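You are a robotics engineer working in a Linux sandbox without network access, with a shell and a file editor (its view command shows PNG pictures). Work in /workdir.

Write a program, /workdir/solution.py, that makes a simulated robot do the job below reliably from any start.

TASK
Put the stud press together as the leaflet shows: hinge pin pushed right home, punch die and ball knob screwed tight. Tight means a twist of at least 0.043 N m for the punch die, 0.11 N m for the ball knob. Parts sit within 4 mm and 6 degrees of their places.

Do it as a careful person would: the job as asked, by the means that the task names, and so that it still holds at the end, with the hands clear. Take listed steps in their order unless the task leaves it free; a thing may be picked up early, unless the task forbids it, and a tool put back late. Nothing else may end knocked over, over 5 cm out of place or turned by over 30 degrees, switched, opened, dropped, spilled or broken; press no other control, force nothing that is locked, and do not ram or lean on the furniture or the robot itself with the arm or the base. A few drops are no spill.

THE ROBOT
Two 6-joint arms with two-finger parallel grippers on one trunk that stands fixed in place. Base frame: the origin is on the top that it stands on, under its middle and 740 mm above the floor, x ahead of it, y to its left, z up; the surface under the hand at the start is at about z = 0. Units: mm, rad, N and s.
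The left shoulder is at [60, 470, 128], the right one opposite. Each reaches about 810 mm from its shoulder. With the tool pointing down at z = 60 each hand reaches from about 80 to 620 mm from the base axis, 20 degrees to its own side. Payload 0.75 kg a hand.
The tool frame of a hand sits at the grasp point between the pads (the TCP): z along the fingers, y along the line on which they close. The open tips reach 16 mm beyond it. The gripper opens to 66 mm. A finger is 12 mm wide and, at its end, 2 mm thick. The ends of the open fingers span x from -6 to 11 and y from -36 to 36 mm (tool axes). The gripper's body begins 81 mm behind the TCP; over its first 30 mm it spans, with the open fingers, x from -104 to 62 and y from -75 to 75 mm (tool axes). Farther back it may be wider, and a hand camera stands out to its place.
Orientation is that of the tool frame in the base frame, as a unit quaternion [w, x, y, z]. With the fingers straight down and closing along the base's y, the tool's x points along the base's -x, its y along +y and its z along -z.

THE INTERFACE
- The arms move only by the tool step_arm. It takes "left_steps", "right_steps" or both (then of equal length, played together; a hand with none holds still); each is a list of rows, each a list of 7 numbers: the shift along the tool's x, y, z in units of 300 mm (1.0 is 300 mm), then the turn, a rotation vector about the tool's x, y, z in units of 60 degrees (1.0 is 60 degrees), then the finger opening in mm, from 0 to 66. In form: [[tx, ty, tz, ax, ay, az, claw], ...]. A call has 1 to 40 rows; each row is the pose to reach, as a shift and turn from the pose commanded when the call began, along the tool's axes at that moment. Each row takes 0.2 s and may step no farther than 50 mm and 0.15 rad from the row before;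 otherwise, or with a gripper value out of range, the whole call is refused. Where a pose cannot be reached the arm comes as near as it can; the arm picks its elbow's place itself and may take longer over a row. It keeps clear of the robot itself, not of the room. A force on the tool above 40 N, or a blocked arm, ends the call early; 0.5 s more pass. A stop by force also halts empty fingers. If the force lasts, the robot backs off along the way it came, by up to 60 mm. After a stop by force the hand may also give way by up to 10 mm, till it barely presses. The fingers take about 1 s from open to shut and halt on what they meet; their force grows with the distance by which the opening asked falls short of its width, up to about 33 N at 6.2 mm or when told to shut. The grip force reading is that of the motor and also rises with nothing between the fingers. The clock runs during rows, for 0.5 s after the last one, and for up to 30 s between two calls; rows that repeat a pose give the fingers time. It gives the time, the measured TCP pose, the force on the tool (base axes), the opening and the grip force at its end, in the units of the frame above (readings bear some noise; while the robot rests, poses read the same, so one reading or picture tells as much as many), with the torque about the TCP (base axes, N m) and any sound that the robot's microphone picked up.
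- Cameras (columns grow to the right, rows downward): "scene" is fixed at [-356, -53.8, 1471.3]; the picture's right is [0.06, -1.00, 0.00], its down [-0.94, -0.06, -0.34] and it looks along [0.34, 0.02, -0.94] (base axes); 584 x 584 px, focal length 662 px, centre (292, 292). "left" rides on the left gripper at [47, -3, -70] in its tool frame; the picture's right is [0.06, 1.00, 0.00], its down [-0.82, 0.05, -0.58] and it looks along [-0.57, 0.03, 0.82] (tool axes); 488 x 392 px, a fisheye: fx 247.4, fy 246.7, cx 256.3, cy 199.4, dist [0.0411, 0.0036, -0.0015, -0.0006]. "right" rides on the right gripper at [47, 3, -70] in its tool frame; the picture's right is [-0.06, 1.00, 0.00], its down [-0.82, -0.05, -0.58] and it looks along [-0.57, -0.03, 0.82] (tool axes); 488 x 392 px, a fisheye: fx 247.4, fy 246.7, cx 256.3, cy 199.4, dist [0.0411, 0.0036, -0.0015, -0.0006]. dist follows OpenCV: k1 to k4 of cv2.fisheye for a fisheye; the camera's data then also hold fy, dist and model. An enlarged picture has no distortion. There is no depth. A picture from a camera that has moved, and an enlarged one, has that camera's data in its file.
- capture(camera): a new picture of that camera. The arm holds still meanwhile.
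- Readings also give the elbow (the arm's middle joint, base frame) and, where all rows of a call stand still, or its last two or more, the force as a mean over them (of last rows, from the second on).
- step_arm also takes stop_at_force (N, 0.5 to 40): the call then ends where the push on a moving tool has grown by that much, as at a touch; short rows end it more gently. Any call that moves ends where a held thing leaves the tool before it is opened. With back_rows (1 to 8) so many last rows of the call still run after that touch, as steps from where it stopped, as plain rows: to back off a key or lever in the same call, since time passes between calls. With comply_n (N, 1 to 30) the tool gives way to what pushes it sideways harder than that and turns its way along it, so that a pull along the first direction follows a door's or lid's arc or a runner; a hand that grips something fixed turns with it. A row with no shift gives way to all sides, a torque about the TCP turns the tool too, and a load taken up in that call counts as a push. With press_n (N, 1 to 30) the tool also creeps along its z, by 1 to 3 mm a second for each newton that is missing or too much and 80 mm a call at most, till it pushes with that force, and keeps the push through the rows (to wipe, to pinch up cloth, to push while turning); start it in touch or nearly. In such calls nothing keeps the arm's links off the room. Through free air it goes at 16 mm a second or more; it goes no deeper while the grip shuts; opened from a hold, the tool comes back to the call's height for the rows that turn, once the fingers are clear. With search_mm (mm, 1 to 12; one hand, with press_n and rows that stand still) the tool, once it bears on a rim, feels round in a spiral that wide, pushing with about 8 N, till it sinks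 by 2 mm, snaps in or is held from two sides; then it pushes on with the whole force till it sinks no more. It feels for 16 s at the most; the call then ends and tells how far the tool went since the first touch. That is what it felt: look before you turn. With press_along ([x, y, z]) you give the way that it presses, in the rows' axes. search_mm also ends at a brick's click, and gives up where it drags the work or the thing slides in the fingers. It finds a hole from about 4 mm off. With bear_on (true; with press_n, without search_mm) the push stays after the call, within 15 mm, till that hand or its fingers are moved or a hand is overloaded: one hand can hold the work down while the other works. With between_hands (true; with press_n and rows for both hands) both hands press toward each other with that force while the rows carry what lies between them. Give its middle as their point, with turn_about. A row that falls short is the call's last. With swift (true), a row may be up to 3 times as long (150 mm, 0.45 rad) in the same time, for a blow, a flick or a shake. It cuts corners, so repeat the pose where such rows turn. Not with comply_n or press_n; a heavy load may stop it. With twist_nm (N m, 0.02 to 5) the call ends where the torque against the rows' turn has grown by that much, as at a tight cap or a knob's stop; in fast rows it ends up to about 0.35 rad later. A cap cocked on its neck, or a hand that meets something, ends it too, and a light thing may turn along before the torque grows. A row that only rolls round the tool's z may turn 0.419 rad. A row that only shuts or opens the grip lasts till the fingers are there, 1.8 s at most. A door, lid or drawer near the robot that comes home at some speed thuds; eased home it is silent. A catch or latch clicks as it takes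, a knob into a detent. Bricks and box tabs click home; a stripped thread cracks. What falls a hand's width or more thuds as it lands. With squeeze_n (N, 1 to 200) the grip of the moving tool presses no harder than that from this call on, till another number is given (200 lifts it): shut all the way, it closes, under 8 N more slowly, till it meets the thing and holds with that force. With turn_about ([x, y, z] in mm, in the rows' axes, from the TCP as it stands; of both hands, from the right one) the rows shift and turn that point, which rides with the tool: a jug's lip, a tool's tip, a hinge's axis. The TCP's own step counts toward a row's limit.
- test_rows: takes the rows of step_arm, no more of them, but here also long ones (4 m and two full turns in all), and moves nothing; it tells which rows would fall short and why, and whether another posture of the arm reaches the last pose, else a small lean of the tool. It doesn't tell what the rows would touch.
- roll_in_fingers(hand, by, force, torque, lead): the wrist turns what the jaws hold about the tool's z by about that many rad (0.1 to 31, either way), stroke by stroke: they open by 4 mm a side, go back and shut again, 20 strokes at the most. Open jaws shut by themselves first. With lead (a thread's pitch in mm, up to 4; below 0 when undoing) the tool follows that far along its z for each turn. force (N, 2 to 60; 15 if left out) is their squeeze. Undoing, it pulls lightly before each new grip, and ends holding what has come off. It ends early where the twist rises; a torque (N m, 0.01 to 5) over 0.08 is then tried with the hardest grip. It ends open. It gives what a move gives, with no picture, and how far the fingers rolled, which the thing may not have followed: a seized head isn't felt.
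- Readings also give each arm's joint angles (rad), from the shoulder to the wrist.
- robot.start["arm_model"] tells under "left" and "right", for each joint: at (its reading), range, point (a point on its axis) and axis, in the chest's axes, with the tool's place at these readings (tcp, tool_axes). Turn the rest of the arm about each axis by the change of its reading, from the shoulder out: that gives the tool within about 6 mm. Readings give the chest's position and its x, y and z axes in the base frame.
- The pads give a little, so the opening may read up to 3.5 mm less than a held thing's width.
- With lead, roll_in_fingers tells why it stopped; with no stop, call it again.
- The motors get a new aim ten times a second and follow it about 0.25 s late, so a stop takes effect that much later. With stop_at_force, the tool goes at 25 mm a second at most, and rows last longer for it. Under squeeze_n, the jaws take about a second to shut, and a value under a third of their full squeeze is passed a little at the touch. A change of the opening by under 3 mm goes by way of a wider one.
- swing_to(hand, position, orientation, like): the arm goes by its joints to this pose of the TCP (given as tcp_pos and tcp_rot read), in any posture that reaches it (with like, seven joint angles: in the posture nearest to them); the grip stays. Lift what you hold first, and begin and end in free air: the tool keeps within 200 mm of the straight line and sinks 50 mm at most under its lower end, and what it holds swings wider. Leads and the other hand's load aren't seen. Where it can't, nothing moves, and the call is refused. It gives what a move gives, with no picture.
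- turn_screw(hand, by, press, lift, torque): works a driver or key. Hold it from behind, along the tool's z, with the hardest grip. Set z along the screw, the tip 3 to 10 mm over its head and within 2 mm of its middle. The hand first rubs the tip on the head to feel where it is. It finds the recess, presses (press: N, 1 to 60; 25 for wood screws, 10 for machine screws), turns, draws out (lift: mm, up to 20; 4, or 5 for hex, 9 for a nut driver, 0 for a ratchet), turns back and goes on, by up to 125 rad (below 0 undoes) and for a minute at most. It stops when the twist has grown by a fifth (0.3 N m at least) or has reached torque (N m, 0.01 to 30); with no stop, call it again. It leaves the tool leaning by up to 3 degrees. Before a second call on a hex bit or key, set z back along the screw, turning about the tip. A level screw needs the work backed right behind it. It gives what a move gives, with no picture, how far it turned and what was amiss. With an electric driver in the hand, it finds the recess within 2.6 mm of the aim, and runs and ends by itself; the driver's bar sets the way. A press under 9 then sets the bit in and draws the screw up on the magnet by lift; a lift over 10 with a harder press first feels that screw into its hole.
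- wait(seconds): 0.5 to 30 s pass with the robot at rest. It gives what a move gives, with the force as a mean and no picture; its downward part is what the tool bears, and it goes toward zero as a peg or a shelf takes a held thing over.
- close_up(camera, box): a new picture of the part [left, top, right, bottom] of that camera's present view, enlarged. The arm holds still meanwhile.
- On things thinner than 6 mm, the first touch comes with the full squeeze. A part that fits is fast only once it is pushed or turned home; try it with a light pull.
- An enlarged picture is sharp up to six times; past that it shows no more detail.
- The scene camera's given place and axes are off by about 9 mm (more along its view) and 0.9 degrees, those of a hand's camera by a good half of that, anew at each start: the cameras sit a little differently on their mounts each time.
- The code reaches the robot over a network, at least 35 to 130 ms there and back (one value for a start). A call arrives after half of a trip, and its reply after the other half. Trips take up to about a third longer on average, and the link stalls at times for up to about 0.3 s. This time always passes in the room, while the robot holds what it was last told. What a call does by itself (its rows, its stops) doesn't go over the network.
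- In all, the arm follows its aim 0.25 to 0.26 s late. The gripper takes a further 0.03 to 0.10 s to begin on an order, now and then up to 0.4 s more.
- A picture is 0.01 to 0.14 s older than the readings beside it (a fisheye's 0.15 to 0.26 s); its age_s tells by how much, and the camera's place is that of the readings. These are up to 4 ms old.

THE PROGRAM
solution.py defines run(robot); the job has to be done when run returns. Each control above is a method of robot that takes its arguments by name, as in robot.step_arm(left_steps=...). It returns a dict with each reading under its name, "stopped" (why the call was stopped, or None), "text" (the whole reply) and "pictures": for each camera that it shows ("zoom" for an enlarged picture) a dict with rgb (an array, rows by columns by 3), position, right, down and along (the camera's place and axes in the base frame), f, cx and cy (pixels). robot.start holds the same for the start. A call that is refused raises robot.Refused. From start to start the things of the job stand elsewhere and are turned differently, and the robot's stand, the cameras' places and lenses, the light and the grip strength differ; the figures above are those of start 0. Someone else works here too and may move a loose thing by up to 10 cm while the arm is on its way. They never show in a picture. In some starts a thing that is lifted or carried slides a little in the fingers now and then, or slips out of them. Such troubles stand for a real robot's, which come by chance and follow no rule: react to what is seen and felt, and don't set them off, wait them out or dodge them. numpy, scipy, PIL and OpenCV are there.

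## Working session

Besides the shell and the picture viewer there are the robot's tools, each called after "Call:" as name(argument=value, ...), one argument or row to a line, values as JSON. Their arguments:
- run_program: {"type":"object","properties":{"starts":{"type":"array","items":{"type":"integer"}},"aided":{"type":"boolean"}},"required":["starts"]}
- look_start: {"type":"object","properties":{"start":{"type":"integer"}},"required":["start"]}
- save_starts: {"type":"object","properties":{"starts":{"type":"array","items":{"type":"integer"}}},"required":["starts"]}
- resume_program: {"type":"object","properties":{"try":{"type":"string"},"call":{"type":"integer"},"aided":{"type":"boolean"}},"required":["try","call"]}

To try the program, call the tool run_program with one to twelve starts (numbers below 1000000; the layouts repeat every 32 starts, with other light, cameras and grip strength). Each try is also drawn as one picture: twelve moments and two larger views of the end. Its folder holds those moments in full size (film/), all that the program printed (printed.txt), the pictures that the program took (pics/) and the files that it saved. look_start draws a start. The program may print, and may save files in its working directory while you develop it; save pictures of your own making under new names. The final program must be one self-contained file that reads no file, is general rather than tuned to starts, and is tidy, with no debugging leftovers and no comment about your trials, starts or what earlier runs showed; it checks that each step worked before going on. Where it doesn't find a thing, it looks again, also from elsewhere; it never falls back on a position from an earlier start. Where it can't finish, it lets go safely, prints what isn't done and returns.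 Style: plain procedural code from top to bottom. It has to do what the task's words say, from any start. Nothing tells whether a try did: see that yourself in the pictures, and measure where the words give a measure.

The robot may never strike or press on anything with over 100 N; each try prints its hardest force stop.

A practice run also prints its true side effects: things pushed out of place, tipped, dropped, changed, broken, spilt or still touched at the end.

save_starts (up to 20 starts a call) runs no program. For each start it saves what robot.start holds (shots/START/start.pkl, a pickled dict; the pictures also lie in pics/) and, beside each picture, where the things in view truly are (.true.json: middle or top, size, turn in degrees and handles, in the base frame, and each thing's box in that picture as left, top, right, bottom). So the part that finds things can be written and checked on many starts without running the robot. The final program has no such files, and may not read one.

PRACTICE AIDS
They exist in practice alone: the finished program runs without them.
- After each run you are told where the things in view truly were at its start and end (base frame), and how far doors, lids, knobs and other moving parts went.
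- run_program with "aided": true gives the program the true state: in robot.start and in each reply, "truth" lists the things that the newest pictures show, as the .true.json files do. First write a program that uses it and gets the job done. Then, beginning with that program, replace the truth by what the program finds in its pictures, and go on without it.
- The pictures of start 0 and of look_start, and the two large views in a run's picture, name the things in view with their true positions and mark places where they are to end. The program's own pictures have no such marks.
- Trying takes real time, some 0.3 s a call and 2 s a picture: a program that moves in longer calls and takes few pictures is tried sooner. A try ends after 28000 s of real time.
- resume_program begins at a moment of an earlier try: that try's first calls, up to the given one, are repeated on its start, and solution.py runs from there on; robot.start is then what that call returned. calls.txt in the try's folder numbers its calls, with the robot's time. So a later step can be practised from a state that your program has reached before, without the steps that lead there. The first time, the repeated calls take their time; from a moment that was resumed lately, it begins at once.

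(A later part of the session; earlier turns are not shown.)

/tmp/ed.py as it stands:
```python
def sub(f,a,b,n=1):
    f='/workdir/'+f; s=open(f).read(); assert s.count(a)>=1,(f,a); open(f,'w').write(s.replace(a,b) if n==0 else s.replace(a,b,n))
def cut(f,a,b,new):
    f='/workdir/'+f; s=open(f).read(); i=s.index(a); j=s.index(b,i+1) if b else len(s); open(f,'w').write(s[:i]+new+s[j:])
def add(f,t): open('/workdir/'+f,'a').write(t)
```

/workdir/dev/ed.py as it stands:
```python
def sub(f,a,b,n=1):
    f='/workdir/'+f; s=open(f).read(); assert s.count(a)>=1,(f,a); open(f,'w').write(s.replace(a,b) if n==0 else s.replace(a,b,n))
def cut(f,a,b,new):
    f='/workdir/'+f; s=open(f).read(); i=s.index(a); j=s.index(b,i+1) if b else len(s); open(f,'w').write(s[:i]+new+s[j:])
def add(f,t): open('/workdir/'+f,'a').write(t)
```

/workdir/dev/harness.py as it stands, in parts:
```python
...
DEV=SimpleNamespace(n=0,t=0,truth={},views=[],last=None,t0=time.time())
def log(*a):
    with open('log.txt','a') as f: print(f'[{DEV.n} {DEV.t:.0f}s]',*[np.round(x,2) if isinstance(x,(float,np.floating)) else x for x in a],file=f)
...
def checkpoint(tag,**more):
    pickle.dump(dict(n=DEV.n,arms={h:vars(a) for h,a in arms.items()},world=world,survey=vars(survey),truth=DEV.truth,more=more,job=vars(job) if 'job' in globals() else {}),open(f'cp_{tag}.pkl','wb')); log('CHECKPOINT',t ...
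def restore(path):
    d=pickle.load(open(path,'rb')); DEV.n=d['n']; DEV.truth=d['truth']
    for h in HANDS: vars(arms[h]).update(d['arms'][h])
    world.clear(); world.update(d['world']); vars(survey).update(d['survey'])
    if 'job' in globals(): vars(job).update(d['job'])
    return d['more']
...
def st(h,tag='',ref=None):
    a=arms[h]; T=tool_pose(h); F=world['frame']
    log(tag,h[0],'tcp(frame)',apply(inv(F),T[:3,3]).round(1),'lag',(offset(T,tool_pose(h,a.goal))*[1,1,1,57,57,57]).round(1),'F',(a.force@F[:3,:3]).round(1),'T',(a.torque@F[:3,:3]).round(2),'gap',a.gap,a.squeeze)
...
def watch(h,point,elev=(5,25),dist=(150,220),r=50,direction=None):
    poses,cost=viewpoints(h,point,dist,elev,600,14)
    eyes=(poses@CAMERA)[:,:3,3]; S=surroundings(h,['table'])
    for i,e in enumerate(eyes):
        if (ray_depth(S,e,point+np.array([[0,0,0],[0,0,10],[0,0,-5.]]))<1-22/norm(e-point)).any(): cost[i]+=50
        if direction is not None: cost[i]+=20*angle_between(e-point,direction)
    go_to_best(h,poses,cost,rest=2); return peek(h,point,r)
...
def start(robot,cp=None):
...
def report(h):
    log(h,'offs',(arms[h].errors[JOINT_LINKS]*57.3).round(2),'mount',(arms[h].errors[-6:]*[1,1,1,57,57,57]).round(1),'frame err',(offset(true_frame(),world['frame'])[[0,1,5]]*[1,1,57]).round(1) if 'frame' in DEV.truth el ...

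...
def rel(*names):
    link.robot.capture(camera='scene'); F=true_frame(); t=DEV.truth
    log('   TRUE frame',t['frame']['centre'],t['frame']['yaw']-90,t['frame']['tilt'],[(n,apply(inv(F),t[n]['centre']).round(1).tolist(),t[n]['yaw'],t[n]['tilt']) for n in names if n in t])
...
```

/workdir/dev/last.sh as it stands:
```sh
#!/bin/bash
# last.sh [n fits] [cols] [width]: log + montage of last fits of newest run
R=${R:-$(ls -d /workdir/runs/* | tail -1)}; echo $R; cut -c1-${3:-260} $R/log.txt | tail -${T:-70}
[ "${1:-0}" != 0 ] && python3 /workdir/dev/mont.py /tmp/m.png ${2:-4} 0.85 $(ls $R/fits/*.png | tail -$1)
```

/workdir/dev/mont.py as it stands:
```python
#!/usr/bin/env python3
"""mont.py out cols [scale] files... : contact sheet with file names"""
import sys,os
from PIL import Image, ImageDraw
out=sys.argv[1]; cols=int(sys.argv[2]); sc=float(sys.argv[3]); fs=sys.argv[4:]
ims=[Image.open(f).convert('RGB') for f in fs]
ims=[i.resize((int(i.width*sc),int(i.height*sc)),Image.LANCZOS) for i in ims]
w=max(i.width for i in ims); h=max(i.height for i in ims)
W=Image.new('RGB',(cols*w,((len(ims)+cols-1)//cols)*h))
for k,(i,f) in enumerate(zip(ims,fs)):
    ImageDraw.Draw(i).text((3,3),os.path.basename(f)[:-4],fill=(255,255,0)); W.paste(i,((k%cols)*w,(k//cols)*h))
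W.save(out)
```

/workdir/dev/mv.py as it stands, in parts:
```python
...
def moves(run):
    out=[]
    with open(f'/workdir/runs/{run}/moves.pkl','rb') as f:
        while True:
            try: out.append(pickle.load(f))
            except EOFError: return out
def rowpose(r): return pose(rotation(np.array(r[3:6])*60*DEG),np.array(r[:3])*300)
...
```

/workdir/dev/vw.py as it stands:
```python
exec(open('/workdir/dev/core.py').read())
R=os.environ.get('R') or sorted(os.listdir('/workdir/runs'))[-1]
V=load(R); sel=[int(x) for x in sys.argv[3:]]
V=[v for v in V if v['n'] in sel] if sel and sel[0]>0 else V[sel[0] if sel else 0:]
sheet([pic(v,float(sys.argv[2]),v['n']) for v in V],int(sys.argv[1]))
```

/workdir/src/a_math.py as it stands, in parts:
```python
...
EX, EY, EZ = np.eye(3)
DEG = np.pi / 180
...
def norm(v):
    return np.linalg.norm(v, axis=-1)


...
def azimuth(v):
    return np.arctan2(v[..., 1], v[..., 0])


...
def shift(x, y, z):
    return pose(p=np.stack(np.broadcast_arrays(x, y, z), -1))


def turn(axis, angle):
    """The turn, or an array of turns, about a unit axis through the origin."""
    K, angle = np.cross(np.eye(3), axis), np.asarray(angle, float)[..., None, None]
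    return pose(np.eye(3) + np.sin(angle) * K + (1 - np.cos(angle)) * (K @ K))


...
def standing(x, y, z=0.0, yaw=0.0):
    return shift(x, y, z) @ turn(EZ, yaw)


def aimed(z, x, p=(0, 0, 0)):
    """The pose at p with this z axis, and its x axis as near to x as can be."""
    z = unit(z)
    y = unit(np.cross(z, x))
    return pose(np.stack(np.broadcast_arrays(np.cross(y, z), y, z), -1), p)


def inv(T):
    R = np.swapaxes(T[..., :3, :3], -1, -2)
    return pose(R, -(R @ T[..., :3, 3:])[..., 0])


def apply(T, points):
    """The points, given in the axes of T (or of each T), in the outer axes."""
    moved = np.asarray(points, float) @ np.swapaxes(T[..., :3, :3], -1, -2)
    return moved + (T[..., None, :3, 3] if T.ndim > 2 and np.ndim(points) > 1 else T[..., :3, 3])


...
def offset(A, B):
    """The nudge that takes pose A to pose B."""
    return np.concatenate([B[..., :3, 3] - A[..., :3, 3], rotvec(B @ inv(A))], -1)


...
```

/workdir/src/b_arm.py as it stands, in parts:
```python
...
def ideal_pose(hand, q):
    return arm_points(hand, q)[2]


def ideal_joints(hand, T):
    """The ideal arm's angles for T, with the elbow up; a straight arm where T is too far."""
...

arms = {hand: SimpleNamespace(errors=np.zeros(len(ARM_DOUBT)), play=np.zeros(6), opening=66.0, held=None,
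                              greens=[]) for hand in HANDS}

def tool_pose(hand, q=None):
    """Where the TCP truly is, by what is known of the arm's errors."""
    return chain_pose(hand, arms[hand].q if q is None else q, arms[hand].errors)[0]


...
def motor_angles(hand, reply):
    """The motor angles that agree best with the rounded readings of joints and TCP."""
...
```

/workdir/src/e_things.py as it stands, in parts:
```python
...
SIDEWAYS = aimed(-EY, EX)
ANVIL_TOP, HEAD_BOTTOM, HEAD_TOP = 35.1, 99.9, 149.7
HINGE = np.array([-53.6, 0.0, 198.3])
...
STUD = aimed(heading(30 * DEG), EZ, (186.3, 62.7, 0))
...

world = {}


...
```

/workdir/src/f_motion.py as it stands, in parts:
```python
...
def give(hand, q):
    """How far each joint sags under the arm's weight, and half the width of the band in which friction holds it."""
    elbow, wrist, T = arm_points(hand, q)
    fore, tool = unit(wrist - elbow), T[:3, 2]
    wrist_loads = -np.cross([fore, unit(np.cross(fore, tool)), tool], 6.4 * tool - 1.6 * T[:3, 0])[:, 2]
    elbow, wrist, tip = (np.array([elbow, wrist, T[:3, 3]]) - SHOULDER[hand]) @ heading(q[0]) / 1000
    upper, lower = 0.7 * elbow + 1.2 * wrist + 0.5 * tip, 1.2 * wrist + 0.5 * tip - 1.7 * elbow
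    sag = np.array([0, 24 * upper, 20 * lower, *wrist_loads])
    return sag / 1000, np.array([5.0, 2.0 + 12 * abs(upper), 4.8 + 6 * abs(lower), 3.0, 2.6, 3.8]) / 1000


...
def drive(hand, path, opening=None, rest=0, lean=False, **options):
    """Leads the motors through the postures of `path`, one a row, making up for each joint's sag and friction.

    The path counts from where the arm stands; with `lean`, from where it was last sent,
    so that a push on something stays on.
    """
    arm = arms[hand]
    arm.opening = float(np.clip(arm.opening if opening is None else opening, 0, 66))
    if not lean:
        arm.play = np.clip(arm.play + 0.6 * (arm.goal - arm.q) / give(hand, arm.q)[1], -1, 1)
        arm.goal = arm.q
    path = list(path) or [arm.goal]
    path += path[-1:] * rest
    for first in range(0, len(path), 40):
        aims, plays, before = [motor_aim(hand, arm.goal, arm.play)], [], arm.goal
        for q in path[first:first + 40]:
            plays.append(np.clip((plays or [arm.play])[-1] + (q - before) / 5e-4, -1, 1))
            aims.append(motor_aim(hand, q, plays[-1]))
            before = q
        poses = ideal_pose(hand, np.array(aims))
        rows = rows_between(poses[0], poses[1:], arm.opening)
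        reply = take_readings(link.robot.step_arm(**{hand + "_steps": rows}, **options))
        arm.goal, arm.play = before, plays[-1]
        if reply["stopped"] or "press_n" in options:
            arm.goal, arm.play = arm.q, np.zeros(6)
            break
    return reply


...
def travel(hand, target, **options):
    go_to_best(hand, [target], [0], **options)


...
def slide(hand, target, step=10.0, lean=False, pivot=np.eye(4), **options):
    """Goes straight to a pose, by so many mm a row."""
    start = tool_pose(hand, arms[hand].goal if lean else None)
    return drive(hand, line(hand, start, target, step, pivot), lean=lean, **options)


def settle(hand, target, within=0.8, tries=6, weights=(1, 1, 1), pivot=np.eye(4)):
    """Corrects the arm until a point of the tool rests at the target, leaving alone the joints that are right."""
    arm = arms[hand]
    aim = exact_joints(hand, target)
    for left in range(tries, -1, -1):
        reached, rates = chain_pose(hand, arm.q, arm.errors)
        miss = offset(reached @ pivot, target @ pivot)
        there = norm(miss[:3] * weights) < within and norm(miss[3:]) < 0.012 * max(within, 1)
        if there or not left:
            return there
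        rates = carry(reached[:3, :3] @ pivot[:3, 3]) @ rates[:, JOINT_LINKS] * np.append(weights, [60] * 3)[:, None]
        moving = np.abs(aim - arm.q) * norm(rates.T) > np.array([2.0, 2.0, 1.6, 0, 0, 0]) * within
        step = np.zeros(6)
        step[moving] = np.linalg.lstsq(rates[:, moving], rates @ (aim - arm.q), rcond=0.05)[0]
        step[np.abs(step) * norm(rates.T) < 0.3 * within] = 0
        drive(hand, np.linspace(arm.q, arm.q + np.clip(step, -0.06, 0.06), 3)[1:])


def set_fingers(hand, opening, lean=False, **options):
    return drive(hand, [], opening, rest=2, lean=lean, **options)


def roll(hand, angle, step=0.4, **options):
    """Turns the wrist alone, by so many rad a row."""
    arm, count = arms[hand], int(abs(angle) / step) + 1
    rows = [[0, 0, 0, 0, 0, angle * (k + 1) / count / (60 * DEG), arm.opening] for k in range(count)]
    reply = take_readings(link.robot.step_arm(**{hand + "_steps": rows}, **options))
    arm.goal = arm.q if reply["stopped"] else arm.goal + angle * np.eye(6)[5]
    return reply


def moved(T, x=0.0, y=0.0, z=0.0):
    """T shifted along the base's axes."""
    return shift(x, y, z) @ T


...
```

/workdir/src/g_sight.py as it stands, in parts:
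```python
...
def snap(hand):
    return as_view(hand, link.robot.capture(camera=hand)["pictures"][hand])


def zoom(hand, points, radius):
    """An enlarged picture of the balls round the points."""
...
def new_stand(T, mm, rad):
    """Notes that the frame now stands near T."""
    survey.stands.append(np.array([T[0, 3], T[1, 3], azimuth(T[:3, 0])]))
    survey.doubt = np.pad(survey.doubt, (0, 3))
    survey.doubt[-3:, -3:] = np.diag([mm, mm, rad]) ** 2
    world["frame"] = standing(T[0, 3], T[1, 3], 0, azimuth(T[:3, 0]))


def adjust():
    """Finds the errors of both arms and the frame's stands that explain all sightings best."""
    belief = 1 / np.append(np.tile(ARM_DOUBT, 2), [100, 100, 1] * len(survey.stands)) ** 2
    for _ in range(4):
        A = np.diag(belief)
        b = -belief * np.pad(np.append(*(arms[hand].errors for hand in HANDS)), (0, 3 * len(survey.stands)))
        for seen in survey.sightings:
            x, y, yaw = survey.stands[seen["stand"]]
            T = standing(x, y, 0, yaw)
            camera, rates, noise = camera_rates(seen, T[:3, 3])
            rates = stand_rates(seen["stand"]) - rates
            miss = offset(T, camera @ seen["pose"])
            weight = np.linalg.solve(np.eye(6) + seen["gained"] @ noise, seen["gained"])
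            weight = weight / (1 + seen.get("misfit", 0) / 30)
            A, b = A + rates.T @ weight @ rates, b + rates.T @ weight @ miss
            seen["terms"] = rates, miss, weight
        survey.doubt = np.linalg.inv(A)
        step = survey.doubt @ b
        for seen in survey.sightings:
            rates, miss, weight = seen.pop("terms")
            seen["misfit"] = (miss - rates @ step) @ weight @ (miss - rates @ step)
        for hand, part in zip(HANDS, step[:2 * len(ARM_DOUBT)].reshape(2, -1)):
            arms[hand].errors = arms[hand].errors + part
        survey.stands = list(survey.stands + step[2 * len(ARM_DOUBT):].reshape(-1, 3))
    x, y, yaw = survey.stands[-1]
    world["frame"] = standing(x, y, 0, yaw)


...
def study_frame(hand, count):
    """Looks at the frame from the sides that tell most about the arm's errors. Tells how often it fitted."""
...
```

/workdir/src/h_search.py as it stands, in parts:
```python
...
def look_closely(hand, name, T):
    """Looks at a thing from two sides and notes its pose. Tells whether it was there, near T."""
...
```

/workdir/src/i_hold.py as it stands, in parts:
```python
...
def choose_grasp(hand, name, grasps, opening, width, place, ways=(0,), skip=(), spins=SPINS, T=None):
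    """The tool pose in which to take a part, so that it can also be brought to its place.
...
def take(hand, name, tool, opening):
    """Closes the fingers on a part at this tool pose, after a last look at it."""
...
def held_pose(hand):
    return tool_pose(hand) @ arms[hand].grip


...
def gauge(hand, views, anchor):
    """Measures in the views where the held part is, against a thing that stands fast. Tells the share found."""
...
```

```bash
cd /workdir && T=100 dev/last.sh 0 4 220
```

```text
/workdir/runs/035_start12
[364 624s]    TRUE frame [195.0, 31.0, 105.0] -50.0 0 [('ram', [-0.2, -0.5, 147.0], 65.0, 0), ('punch', [-0.2, -0.5, 89.0], -115.0, 0)]
[364 624s]  punch at [ -0.13   0.29 102.91] axis [-0.    0.01 -1.  ] lag [ 0.2 -0.4  1.4] F [ 1.5  0.7 -9.5] gap 13.9
[365 624s]  punch at [  0.1    0.18 102.8 ] axis [-0.    0.01 -1.  ] lag [-0.1 -0.3 -0.5] F [-5.8 -0.2 -0.1] gap 13.5
[369 632s] shut q5 -2.59 lag5 2.0 twist 0.07 gap 24.1 5.8 tcp [  0.6  -0.3 187.6] other Tz 0.0
[370 640s] rolled q5 2.61 lag5 5.7 twist 0.11 gap 24.1 6.2 tcp [  0.8  -0.8 188. ] other Tz 0.04
[371 640s]    TRUE frame [195.0, 31.0, 105.0] -50.0 0 [('ram', [-0.2, -0.5, 146.0], 129.0, 0), ('punch', [0.6, -1.1, 89.0], -115.0, 0)]
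[376 649s] shut q5 -2.6 lag5 8.7 twist 0.01 gap 23.1 6.2 tcp [  0.7   0.4 182.8] other Tz -0.07
[377 662s] rolled q5 2.61 lag5 5.9 twist 0.12 gap 23.1 6.1 tcp [  0.6   0.3 182.1] other Tz 0.01
[378 662s]    TRUE frame [195.0, 31.0, 105.0] -50.0 0 [('ram', [0.5, 0.3, 145.0], -169.0, 1), ('punch', [0.6, -1.1, 89.0], -115.0, 1)]
[383 671s] shut q5 -2.59 lag5 2.3 twist 0.02 gap 24.8 5.9 tcp [  0.8  -1.1 188.6] other Tz -0.02
[384 682s] rolled q5 2.61 lag5 6.2 twist 0.09 gap 24.8 5.9 tcp [  1.8  -0.9 189.2] other Tz -0.04
[385 682s]    TRUE frame [195.0, 31.0, 105.0] -50.0 0 [('ram', [0.5, 0.3, 145.0], -105.0, 1), ('punch', [0.5, 0.3, 89.0], -115.0, 1)]
[389 690s] shut q5 -2.6 lag5 10.2 twist 0.02 gap 23.4 5.6 tcp [  1.5  -1.4 183.1] other Tz -0.02
[390 705s] rolled q5 2.6 lag5 16.4 twist 0.18 gap 23.4 5.3 tcp [ -0.4  -0.7 181.6] other Tz -0.08
[391 705s]    TRUE frame [195.0, 31.0, 105.0] -50.0 0 [('ram', [0.6, -1.1, 143.0], 63.0, 0), ('punch', [0.6, -1.1, 88.0], -116.0, 0)]
[396 715s] shut q5 -2.59 lag5 8.0 twist 0.09 gap 26.7 6.2 tcp [  0.9  -0.6 189. ] other Tz 0.01
[397 729s] rolled q5 2.61 lag5 8.1 twist 0.13 gap 26.4 5.5 tcp [ -0.4  -0.8 192.1] other Tz -0.05
[398 729s]    TRUE frame [195.0, 31.0, 105.0] -50.0 0 [('ram', [0.6, -1.1, 143.0], 61.0, 0), ('punch', [0.6, -1.1, 88.0], -119.0, 0)]
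[402 737s] shut q5 -2.59 lag5 3.8 twist 0.0 gap 24.4 5.6 tcp [  0.7  -0.5 185.2] other Tz -0.06
[403 751s] rolled q5 2.59 lag5 19.9 twist 0.15 gap 23.8 4.6 tcp [  0.3  -0.1 181.9] other Tz -0.03
[404 751s]    TRUE frame [195.0, 31.0, 105.0] -50.0 0 [('ram', [0.5, 0.3, 142.0], 59.0, 1), ('punch', [0.6, -1.1, 87.0], -121.0, 1)]
[405 752s] CHECKPOINT bottom call 405 real 241
[406 753s] fine q5 2.6 lag5 13.8 twist 0.08 gap 37.6 0.1 tcp [  0.1  -0.2 181.5] other Tz -0.02
[407 754s] fine q5 2.61 lag5 15.9 twist 0.07 gap 37.6 0.0 tcp [ -0.1   0.  181.1] other Tz -0.05
[408 755s] fine q5 2.62 lag5 10.1 twist 0.12 gap 37.6 0.0 tcp [  1.   -1.6 181.3] other Tz -0.05
[409 756s] fine q5 2.62 lag5 16.1 twist 0.11 gap 37.6 0.1 tcp [  1.   -1.6 181.3] other Tz -0.03
[410 757s] fine q5 2.63 lag5 14.7 twist 0.1 gap 37.6 0.1 tcp [ -0.4  -0.2 181.2] other Tz -0.05
[411 757s] fine q5 2.64 lag5 10.7 twist 0.07 gap 37.6 0.0 tcp [ -0.5  -0.2 181.2] other Tz -0.06
[412 758s] fine q5 2.64 lag5 16.7 twist 0.03 gap 37.6 0.0 tcp [ -0.5  -0.2 181.2] other Tz -0.03
[413 759s] fine q5 2.65 lag5 10.5 twist 0.11 gap 37.6 0.1 tcp [ -0.4  -0.2 181.1] other Tz -0.03
[414 760s] fine q5 2.67 lag5 15.7 twist 0.07 gap 37.6 0.0 tcp [ -0.4  -0.3 181. ] other Tz 0.0
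[415 761s] fine q5 2.71 lag5 14.7 twist 0.08 gap 37.6 0.1 tcp [ -0.3  -0.5 181.1] other Tz -0.05
[416 762s] fine q5 2.74 lag5 14.8 twist 0.06 gap 37.6 0.1 tcp [  0.3  -0.9 181. ] other Tz -0.01
[417 762s] fine q5 2.77 lag5 13.7 twist 0.11 gap 37.6 0.0 tcp [  0.8  -1.5 181.2] other Tz -0.02
[418 762s]    TRUE frame [195.0, 31.0, 105.0] -50.0 0 [('ram', [0.5, 0.3, 142.0], 59.0, 1), ('punch', [0.6, -1.1, 87.0], -121.0, 1)]
[420 765s] fine12 q5 2.78 lag5 15.0 twist 0.21 gap 23.1 12.4 tcp [  1.   -0.2 180.9] other Tz -0.05
[421 766s] fine12 q5 2.79 lag5 13.9 twist 0.24 gap 23.1 12.3 tcp [  1.   -0.2 180.9] other Tz -0.11
[422 767s] fine12 q5 2.8 lag5 14.0 twist 0.21 gap 23.1 12.6 tcp [  1.   -0.2 180.9] other Tz -0.14
[423 768s] fine12 q5 2.8 lag5 15.1 twist 0.22 gap 23.1 12.6 tcp [  1.   -0.2 180.9] other Tz -0.11
[424 769s] fine12 q5 2.82 lag5 14.8 twist 0.2 gap 23.1 11.7 tcp [  1.1  -0.2 180.9] other Tz -0.13
[425 770s] fine12 q5 2.83 lag5 14.2 twist 0.23 gap 23.1 12.9 tcp [  0.9  -0.1 180.7] other Tz -0.11
[426 770s] fine12 q5 2.84 lag5 14.0 twist 0.21 gap 23.1 11.9 tcp [  1.   -0.2 180.7] other Tz -0.09
[427 771s] fine12 q5 2.85 lag5 12.4 twist 0.23 gap 23.1 12.1 tcp [  1.   -0.2 180.7] other Tz -0.12
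[428 771s]    TRUE frame [195.0, 31.0, 105.0] -50.0 0 [('ram', [-0.2, -0.5, 142.0], 55.0, 1), ('punch', [0.6, -1.1, 87.0], -125.0, 1)]
[435 780s]    TRUE frame [195.0, 31.0, 105.0] -50.0 0 [('ram', [0.5, 0.3, 140.0], 55.0, 0), ('punch', [0.5, 0.3, 85.0], -125.0, 0)]
[437 787s] CHECKPOINT punch call 437 real 286
```

```bash
cd /workdir && cat dev/mv.py; cat > /tmp/t.py <<'EOF'
__name__='x'
exec(open('/workdir/dev/mv.py').read())
M=moves('035_start12'); h='right'; C=None; 
for n,k,kw,r in M:
    q=motor_angles(h,r)
    if C is None: C=ideal_pose(h,q-give(h,q)[0]); q0=q; c0=ideal_joints(h,C); print(q.round(2),give(h,q)[1]*1000); continue
    if h+'_steps' in kw:
        C=C@rowpose(kw[h+'_steps'][-1]); c=ideal_joints(h,C)
        print(n,len(kw[h+'_steps']),'dcmd',((c-c0)*1e3).round(1),'dq',((q-q0)*1e3).round(1),'e',((c-q+give(h,q)[0])*1e3).round(1)); c0=c; q0=q
    if n>404: break
EOF
python3 /tmp/t.py
```

```text
exec(open('/workdir/dev/core.py').read())
def moves(run):
    out=[]
    with open(f'/workdir/runs/{run}/moves.pkl','rb') as f:
        while True:
            try: out.append(pickle.load(f))
            except EOFError: return out
def rowpose(r): return pose(rotation(np.array(r[3:6])*60*DEG),np.array(r[:3])*300)
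if __name__=='__main__':
    np.set_printoptions(precision=1,linewidth=200)
    M=moves(sys.argv[1]); h=sys.argv[2]; C=None
    for n,k,kw,r in M:
        q=motor_angles(h,r)
        if C is None or r['stopped'] or 'press_n' in kw: C=ideal_pose(h,q); c0=q; q0=q; print(n,'reset',r['stopped']); continue
        if h+'_steps' not in kw: continue
        C=C@rowpose(kw[h+'_steps'][-1]); c=ideal_joints(h,C)
        if int(sys.argv[3])<=n<=int(sys.argv[4]): print(n,len(kw[h+'_steps']),'dc',' '.join(f'{x:6.1f}' for x in (c-c0)*1e3),' dq',' '.join(f'{x:6.1f}' for x in (q-q0)*1e3),' lag',' '.join(f'{x:6.1f}' for x in (c-q)*1e3))
        c0,q0=c,q
[ 1.29  0.54  0.91 -0.07  1.67 -0.09] [ 5.   14.    7.85  3.    2.6   3.8 ]
366 7 dcmd [    0.      0.      0.      0.      0.  -2513.2] dq [   -0.2    -8.5    14.2     4.2    -3.8 -2498.2] e [  0.2   8.4 -14.2  -4.9   0.8 -14.8]
367 2 dcmd [ -0.1  -0.1  29.9  -9.  -31.2   0.1] dq [  0.1  -0.3  27.7  -5.3 -38.1  -9. ] e [ -0.1   8.7 -12.   -8.6   7.8  -5.7]
368 2 dcmd [  0.1   0.2 -18.5   6.5  10.1  11.1] dq [-0.1 -0.3 -6.7  1.1 10.6  6.9] e [  0.    9.1 -23.8  -3.2   7.3  -1.6]
369 3 dcmd [0. 0. 0. 0. 0. 0.] dq [-1.7 -0.3 -4.3  1.9 -0.1  0. ] e [  1.7   9.4 -19.5  -5.1   7.4  -1.6]
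370 35 dcmd [   0.    0.    0.    0.    0. 5200.] dq [   1.2   -0.9    0.4   -2.3    1.9 5196.2] e [  0.5  10.4 -19.9  -1.2   5.5   2.2]
372 3 dcmd [0. 0. 0. 0. 0. 0.] dq [ 0.5 -1.   1.4  0.4 -5.3  3.9] e [  0.1  11.4 -21.3  -1.6  10.8  -1.7]
373 14 dcmd [    0.      0.      0.      0.      0.  -5213.1] dq [   -0.1    -1.2    -1.4     2.1    -1.8 -5201. ] e [  0.2  12.6 -19.9  -5.4  12.7 -13.9]
374 2 dcmd [-0.1 25.5  0.5 -0.4  8.1  0.1] dq [-0.2  8.6 -0.3  1.5 11.9 -6.9] e [  0.3  29.6 -19.1  -7.3   8.8  -6.8]
375 2 dcmd [ 0.  -0.  -0.  -6.4 -6.   8.7] dq [-0.1  3.4 -0.1 -4.7 -6.6 -2.1] e [  0.4  26.3 -19.   -8.9   9.4   4. ]
376 3 dcmd [0. 0. 0. 0. 0. 0.] dq [ 0.6 -0.1  1.8 -3.9 -2.2  0.1] e [ -0.2  26.4 -20.7  -5.   11.6   3.9]
377 35 dcmd [   0.    0.    0.    0.    0. 5200.] dq [   1.2    2.    -1.2   -2.2    2.1 5202.9] e [ -1.3  24.3 -19.5  -1.1   9.5   1.1]
379 3 dcmd [0. 0. 0. 0. 0. 0.] dq [ 0.3  0.1  0.1  0.  -2.8  0.3] e [ -1.6  24.2 -19.7  -1.1  12.3   0.8]
380 14 dcmd [    0.      0.      0.      0.      0.  -5206.3] dq [   -0.2    -0.1    -1.2     3.6     0.9 -5191.2] e [ -1.4  24.3 -18.5  -6.4  11.4 -14.5]
381 2 dcmd [  0.  -30.1  -0.8   0.2   7.9  -0.2] dq [  0.5  -8.1   0.1  -3.2  14.2 -10.3] e [ -1.8   2.2 -19.4  -2.9   5.   -4.3]
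382 2 dcmd [ 0.  -0.  -0.   4.4 -8.8 10.6] dq [-0.2 -3.6 -0.4  4.  -8.8  7.5] e [ -1.7   5.8 -19.   -2.5   5.2  -1.2]
383 3 dcmd [0. 0. 0. 0. 0. 0.] dq [-2.  -0.6  0.1  2.7  0.6  0.8] e [  0.3   6.3 -19.1  -5.2   4.6  -2. ]
384 35 dcmd [   0.    0.    0.    0.    0. 5200.] dq [  -0.7   -1.9    1.1   -3.2    0.2 5196.1] e [  1.    8.2 -20.2  -0.3   4.4   2. ]
386 3 dcmd [0. 0. 0. 0. 0. 0.] dq [ 0.2 -0.9  0.   1.8 -0.3  1.7] e [  0.9   9.  -20.2  -2.1   4.7   0.3]
387 14 dcmd [    0.      0.      0.      0.      0.  -5210.9] dq [    0.9    -0.9    -0.7     3.7    -6.3 -5197.6] e [ -0.    9.9 -19.5  -7.5  11.  -13. ]
388 2 dcmd [-0.1 30.7  0.6 -4.5  7.4  0.1] dq [ 0.1  7.9  2.8 -5.5  4.5 -6.9] e [ -0.1  32.8 -21.6  -6.6  13.8  -6. ]
389 3 dcmd [0. 0. 0. 0. 0. 0.] dq [-0.2  5.  -0.   0.4  4.9 -3.3] e [  0.   27.8 -21.6  -7.    8.9  -2.7]
390 35 dcmd [   0.    0.    0.    0.    0. 5200.] dq [   3.5    7.1   -7.    -2.5    0.  5193.8] e [ -3.5  20.8 -14.6  -2.8   8.8   3.5]
392 3 dcmd [0. 0. 0. 0. 0. 0.] dq [-0.4 -0.3  1.5  1.7 -2.4  5.1] e [ -3.1  21.2 -16.1  -4.6  11.3  -1.6]
393 14 dcmd [    0.     0.     0.     0.     0. -5202.] dq [   -3.      0.3     0.3    -1.4     9.1 -5188.8] e [ -0.1  20.9 -16.4  -4.8   2.2 -14.8]
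394 2 dcmd [ -0.  -31.1   0.1   8.6  -7.8  -0.1] dq [  0.9 -12.2  -0.2   4.1  -6.9  -6.7] e [ -1.    1.8 -16.1  -0.4   1.4  -8.2]
395 2 dcmd [ 0.   0.   0.   0.  -0.  10.2] dq [ 0.1 -2.4 -0.1  2.5 -3.1 -0.3] e [ -1.2   4.2 -16.   -2.8   4.6   2.3]
396 3 dcmd [0. 0. 0. 0. 0. 0.] dq [-2.8 -1.4  0.3  0.4  0.1  0.2] e [  1.7   5.5 -16.3  -3.3   4.5   2.2]
397 35 dcmd [   0.    0.    0.    0.    0. 5200.] dq [   3.7   -3.6   -4.2   -3.1   -0.  5199.9] e [ -2.    9.  -12.1   1.5   4.6   2.3]
399 3 dcmd [0. 0. 0. 0. 0. 0.] dq [ 0.  -0.4  0.3  0.8 -1.3  0. ] e [ -2.    9.4 -12.4   0.6   5.9   2.3]
400 14 dcmd [    0.      0.      0.      0.      0.  -5206.3] dq [    0.2    -1.3     5.8     2.5    -0.7 -5194.3] e [ -2.2  10.7 -18.2  -3.5   6.6  -9.7]
401 2 dcmd [  0.   30.9   0.1 -11.1   4.6   0. ] dq [-0.3 11.6 -0.3 -7.2  2.1 -3.7] e [ -1.9  30.2 -17.9  -7.3   9.1  -6. ]
402 3 dcmd [0. 0. 0. 0. 0. 0.] dq [-0.6  0.2  0.1 -0.5 -0.2 -0.1] e [ -1.4  29.9 -18.1  -6.8   9.3  -5.9]
403 35 dcmd [   0.    0.    0.    0.    0. 5200.] dq [   0.9    7.3   -1.4   -1.4    0.5 5183.9] e [ -2.2  22.7 -16.6  -3.7   8.7  10.3]
405 3 dcmd [0. 0. 0. 0. 0. 0.] dq [-0.5 -0.3  1.7  1.8 -2.1 12.1] e [ -1.8  22.9 -18.3  -5.6  10.8  -1.8]
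```

```bash
cd /workdir
cat > /tmp/e.py <<'EOF'
exec(open('/workdir/dev/ed.py').read())
sub('src/b_arm.py','''play=np.zeros(6), opening=66.0, held=None,
                              greens=[])''','''play=np.zeros(6), drag=np.full(6, 0.9),
                              opening=66.0, held=None, greens=[])''')
sub('src/f_motion.py','''    return sag / 1000, np.array([5.0, 2.0 + 12 * abs(upper), 4.8 + 6 * abs(lower), 3.0, 2.6, 3.8]) / 1000
''','''    band = np.array([5.0, 3.0 + 10 * abs(upper), 4.8 + 6 * abs(lower), 3.0, 2.6, 5.0])
    return sag / 1000, band * arms[hand].drag / 1000
''')
sub('src/f_motion.py','''        arm.goal, arm.play = before, plays[-1]
''','''        arm.goal, arm.play, arm.swing = before, plays[-1], plays[-1] - arm.play
''')
sub('src/f_motion.py','''np.clip(step, -0.06, 0.06), 3)[1:])
''','''np.clip(step, -0.06, 0.06), 3)[1:])
        short = np.clip((arm.goal - arm.q) / give(hand, arm.q)[1], -1, 1)
        arm.drag = np.clip(arm.drag * (1 + 0.12 * arm.swing * short), 0.5, 1.4)
''')
sub('src/f_motion.py','''leaving alone the joints that are right."""''','''leaving alone the joints that are right.

    From how far a joint falls short where it turns back, its friction is learnt.
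    """''')
sub('src/f_motion.py','''    arm.goal = arm.q if reply["stopped"] else arm.goal + angle * np.eye(6)[5]
''','''    arm.goal = arm.q if reply["stopped"] else arm.goal + angle * np.eye(6)[5]
    arm.play[5] = 0
''')
sub('src/e_things.py','world = {}\n','''# Where each part belongs, in the frame's axes.
PLACES = {"cup": shift(0, 0, ANVIL_TOP - 15), "spring": shift(0, 0, HEAD_TOP), "ram": shift(0, 0, 92),
          "punch": aimed(-EZ, EX, 100.5 * EZ), "lever": shift(*HINGE) @ SIDEWAYS, "pin": aimed(EY, EX, HINGE - 23.3 * EY)}
PLACES["knob"] = PLACES["lever"] @ STUD @ shift(0, 0, 15)

world, mounted = {}, []


def note_frame(T):
    """Notes the frame's pose, and with it those of the parts on it."""
    world.update({name: T @ PLACES[name] for name in mounted}, frame=T)
''')
sub('src/g_sight.py','world["frame"] = standing(T[0, 3], T[1, 3], 0, azimuth(T[:3, 0]))','note_frame(standing(T[0, 3], T[1, 3], 0, azimuth(T[:3, 0])))')
sub('src/g_sight.py','world["frame"] = standing(x, y, 0, yaw)','note_frame(standing(x, y, 0, yaw))')
sub('dev/harness.py',"more=more,","more=more,mounted=list(mounted),")
sub('dev/harness.py',"vars(survey).update(d['survey'])","vars(survey).update(d['survey']); mounted[:]=d.get('mounted',[])")
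sub('dev/core.py',"vars(survey).update(d['survey'])","vars(survey).update(d['survey']); mounted[:]=d.get('mounted',[])")
add('dev/harness.py','''
_settle=settle
def settle(hand,target,within=0.8,tries=6,weights=(1,1,1),pivot=np.eye(4)):
    n=DEV.n; m0=offset(tool_pose(hand)@pivot,target@pivot); r=_settle(hand,target,within,tries,weights,pivot); m=offset(tool_pose(hand)@pivot,target@pivot)
    with open('settle.txt','a') as f: print(n,hand[0],within,tries,DEV.n-n,r,round(norm(m0[:3]*weights),1),round(norm(m[:3]*weights),1),arms[hand].drag.round(2),file=f)
    return r
''')
EOF
python3 /tmp/e.py
cat > dev/exp17.py <<'EOF'
def lp(h,tag=''):
    a=arms[h]; F=world['frame']; d=offset(F@PLACES['lever'],held_pose(h))
    log(tag,'eye',(d[:3]@F[:3,:3]).round(1),'rot',(d[3:]@F[:3,:3]/DEG).round(1),'lag',(offset(tool_pose(h),tool_pose(h,a.goal))[:3]@F[:3,:3]).round(1),'F',(a.force@F[:3,:3]).round(1),'gap',a.gap)
def run(robot):
    start(robot,'/workdir/runs/035_start12/cp_punch.pkl'); h='right'; arm=arms[h]; L='left'
    mounted[:]=['cup','spring','ram','punch']; new_stand(world['frame'],5,0.03)
    set_fingers(h,40,squeeze_n=200)
    log(study_frame(h,1)); report(h); F=world['frame']; place=F@PLACES['lever']
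    log(look_closely(h,'lever',world['lever']))
    grasps=[shift(95,10,0)@turn(EZ,30*DEG)@turn(EZ,a)@turn(EX,np.pi)@shift(0,0,-5) for a in (0,np.pi)]
    for g in grasps: log(choose_grasp(h,'lever',[g],36,20,place,(0,),[],np.eye(4)[None])[1])
    tool,c=choose_grasp(h,'lever',grasps[:1],36,20,place,(0,),[],np.eye(4)[None])
    take(h,'lever',tool,36); st(h,'took'); log(arm.grip.round(2)); slide(h,moved(tool_pose(h),z=40),5); rel('lever'); st(h,'lifted')
    travel(h,moved(place,z=45)@inv(arm.grip)); lp(h,'brought'); rel('lever')
    settle(h,moved(place,z=30)@inv(arm.grip),1.5,4,pivot=arm.grip); lp(h,'settled'); rel('lever')
    P=apply(F,HINGE+np.array([[0,0,13],[0,0,30],[30,0,40],[-12,0,5]]))
    watch(L,P[1],(30,75),(140,200),70,-F[:3,0]*0.6+0.8*EZ)
    views=[zoom(h,[P[1],apply(held_pose(h),(60,0,0))],35),zoom(L,[P[0],apply(held_pose(h),(100,10,0))],30)]
    log(gauge(h,views,'frame')[0]); lp(h,'gauged'); snap(h); snap(L); checkpoint('leverover')
EOF
python3 dev/build.py exp17
```

```text
1874 lines
```

Call:
resume_program(
  try="035_start12",
  call=437,
  aided=true,
)

```text
start 12: the program ran to its end; ended at 828 s after 30 calls; force stops 0; side effects: press lever is still touched; picture: runs/036_start12/film.png
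truly, at the start (base frame, mm): stud press frame middle [230.0, 49.0, 105.0], turned 88.0 degrees; cup die middle [159.0, 269.0, 46.0], turned -92.0 degrees; return spring middle [156.0, 199.0, 61.0], turned -92.0 degrees; ram middle [2.0, 270.0, 48.0], turned -70.0 degrees; press lever middle [191.0, -204.0, 23.0], turned -67.0 degrees; hinge pin middle [202.0, 157.0, 16.0], turned -75.0 degrees; punch die middle [7.0, 183.0, 15.0], turned 9.0 degrees; ball knob middle [-15.0, -192.0, 16.0], turned 115.0 degrees; die tray middle [172.0, 233.0, 29.0], turned -92.0 degrees; stud press leaflet middle [460.0, 14.0, 133.0], turned -89.0 degrees; lever tray middle [179.0, -198.0, 9.0], turned -85.0 degrees
truly, at the end (base frame, mm): stud press frame middle [195.0, 31.0, 105.0], turned 40.0 degrees; cup die middle [217.0, 4.0, 35.0], turned 72.0 degrees; return spring middle [218.0, 4.0, 165.0], turned 60.0 degrees; ram middle [218.0, 4.0, 140.0], turned 55.0 degrees; press lever middle [231.0, -11.0, 293.0], turned 41.0 degrees; hinge pin middle [201.0, 158.0, 16.0], turned -75.0 degrees; ball knob middle [-15.0, -192.0, 16.0], turned 115.0 degrees; stud press leaflet middle [460.0, 14.0, 133.0], turned -89.0 degrees; lever tray middle [179.0, -198.0, 9.0], turned -85.0 degrees; die tray middle [171.0, 234.0, 29.0], turned -92.0 degrees
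```

```bash
cd /workdir && T=100 dev/last.sh 7 4 220; cat $(ls -d runs/* | tail -1)/settle.txt; cp /tmp/m.png /tmp/m1.png; python3 dev/vw.py 2 1.1 -2
```

```text
/workdir/runs/036_start12
[440 792s] 1
[440 792s] right offs [-1.97 -0.35  0.76  3.7   1.2  -3.39] mount [ 10.2  -4.9 -10.4   0.2   0.1  -0. ] frame err [ 0.2 -1.2 -0.5] [(0.92, 2.0), (0.67, 7.8), (0.94, 0.8), (0.93, 0.6), (0.92, 0.4), (0.95, 0.3), (0.9, 1.1)
[444 798s]      fit lever [442, 444] 0.88 moved [ 0.9  0.  -0.1 -0.1  0.  -0. ]
[444 798s] look_closely ('lever', np.True_)
[444 798s] True
[444 798s] 1.32
[444 798s] 2.59
[446 803s]      fit lever [446] 0.9 moved [-0.9  0.5  0.3 -0.   0.   0.2]
[452 810s] took r tcp(frame) [ 120.7 -144.    29. ] lag [ 0.2 -0.2 -0.6  0.1 -0.2 -0.1] F [ 2.7 -5.6  0.3] T [ 0.16  0.02 -0.05] gap 18.8 20.9
[452 810s] [[  0.86   0.51   0.01 -88.18]
 [  0.51  -0.86   0.     0.  ]
 [  0.01   0.    -1.     2.96]
 [  0.     0.     0.     1.  ]]
[454 813s]    TRUE frame [195.0, 31.0, 105.0] -50.0 0 [('lever', [142.6, -155.5, 61.0], -110.0, 90)]
[454 813s] lifted r tcp(frame) [ 121.7 -145.7   66. ] lag [ 0.6  1.8  3.   0.6 -0.2  0. ] F [-0.7  0.4 -7.4] T [0.11 0.07 0.03] gap 18.8 21.0
[455 819s] brought eye [ 0.3 -0.7 45.3] rot [-0.3  0.3 -0. ] lag [-0.5  0.5  0. ] F [-0.5 -0.2 -0.2] gap 18.8
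[456 819s]    TRUE frame [195.0, 31.0, 105.0] -50.0 0 [('lever', [21.7, 0.7, 309.0], 41.0, 60)]
[460 823s] settled eye [-0.4 -1.5 28.5] rot [-0.  -0.5  0.5] lag [0.8 0.8 1.2] F [-2.3  0.6 -1.6] gap 18.5
[461 823s]    TRUE frame [195.0, 31.0, 105.0] -50.0 0 [('lever', [19.7, -0.2, 294.0], 41.0, 60)]
[465 827s]      fit frame [464] 0.85 moved [-0.3 -0.3 -1.1  0.  -0.  -0. ]
[465 827s]      fit frame [465] 0.8 moved [ 0.   2.5  1.4  0.1 -0.1  0.1]
[465 827s]      fit lever [464, 465] 0.35 moved [1.4 1.3 1.8 0.1 0.3 0.3]
[465 827s] 0.35
[465 827s] gauged eye [-0.5  0.2 29.3] rot [-0.3 -0.3  0.8] lag [0.8 0.8 2.1] F [-0.5  0.2 -0.5] gap 18.5
[467 827s] CHECKPOINT leverover call 467 real 292
445 r 2.5 2 0 True 1.9 1.9 [0.9 0.9 0.9 0.9 0.9 0.9]
447 r 1.2 3 0 True 1.1 1.1 [0.9 0.9 0.9 0.9 0.9 0.9]
448 r 1.0 3 3 False 1.7 1.7 [0.9  0.9  1.03 1.   1.13 1.  ]
456 r 1.5 4 4 False 15.3 2.2 [0.9  0.9  1.03 0.89 0.97 1.03]
```

View /tmp/m1.png

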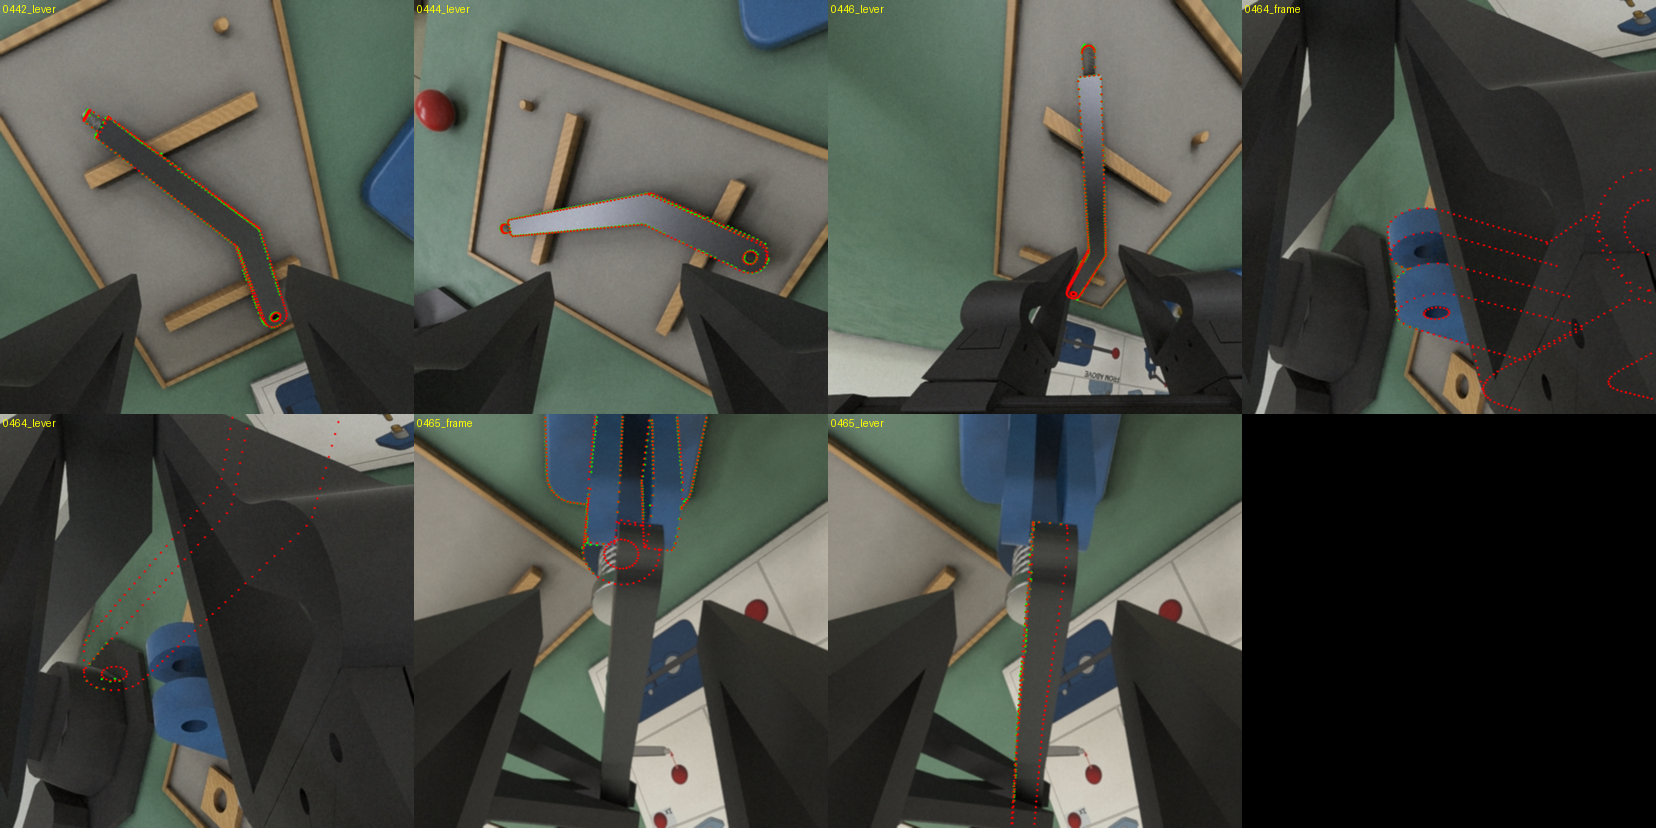

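```bash
cd /workdir && python3 dev/vw.py 2 1.4 -4
```

```text
(no output)
```

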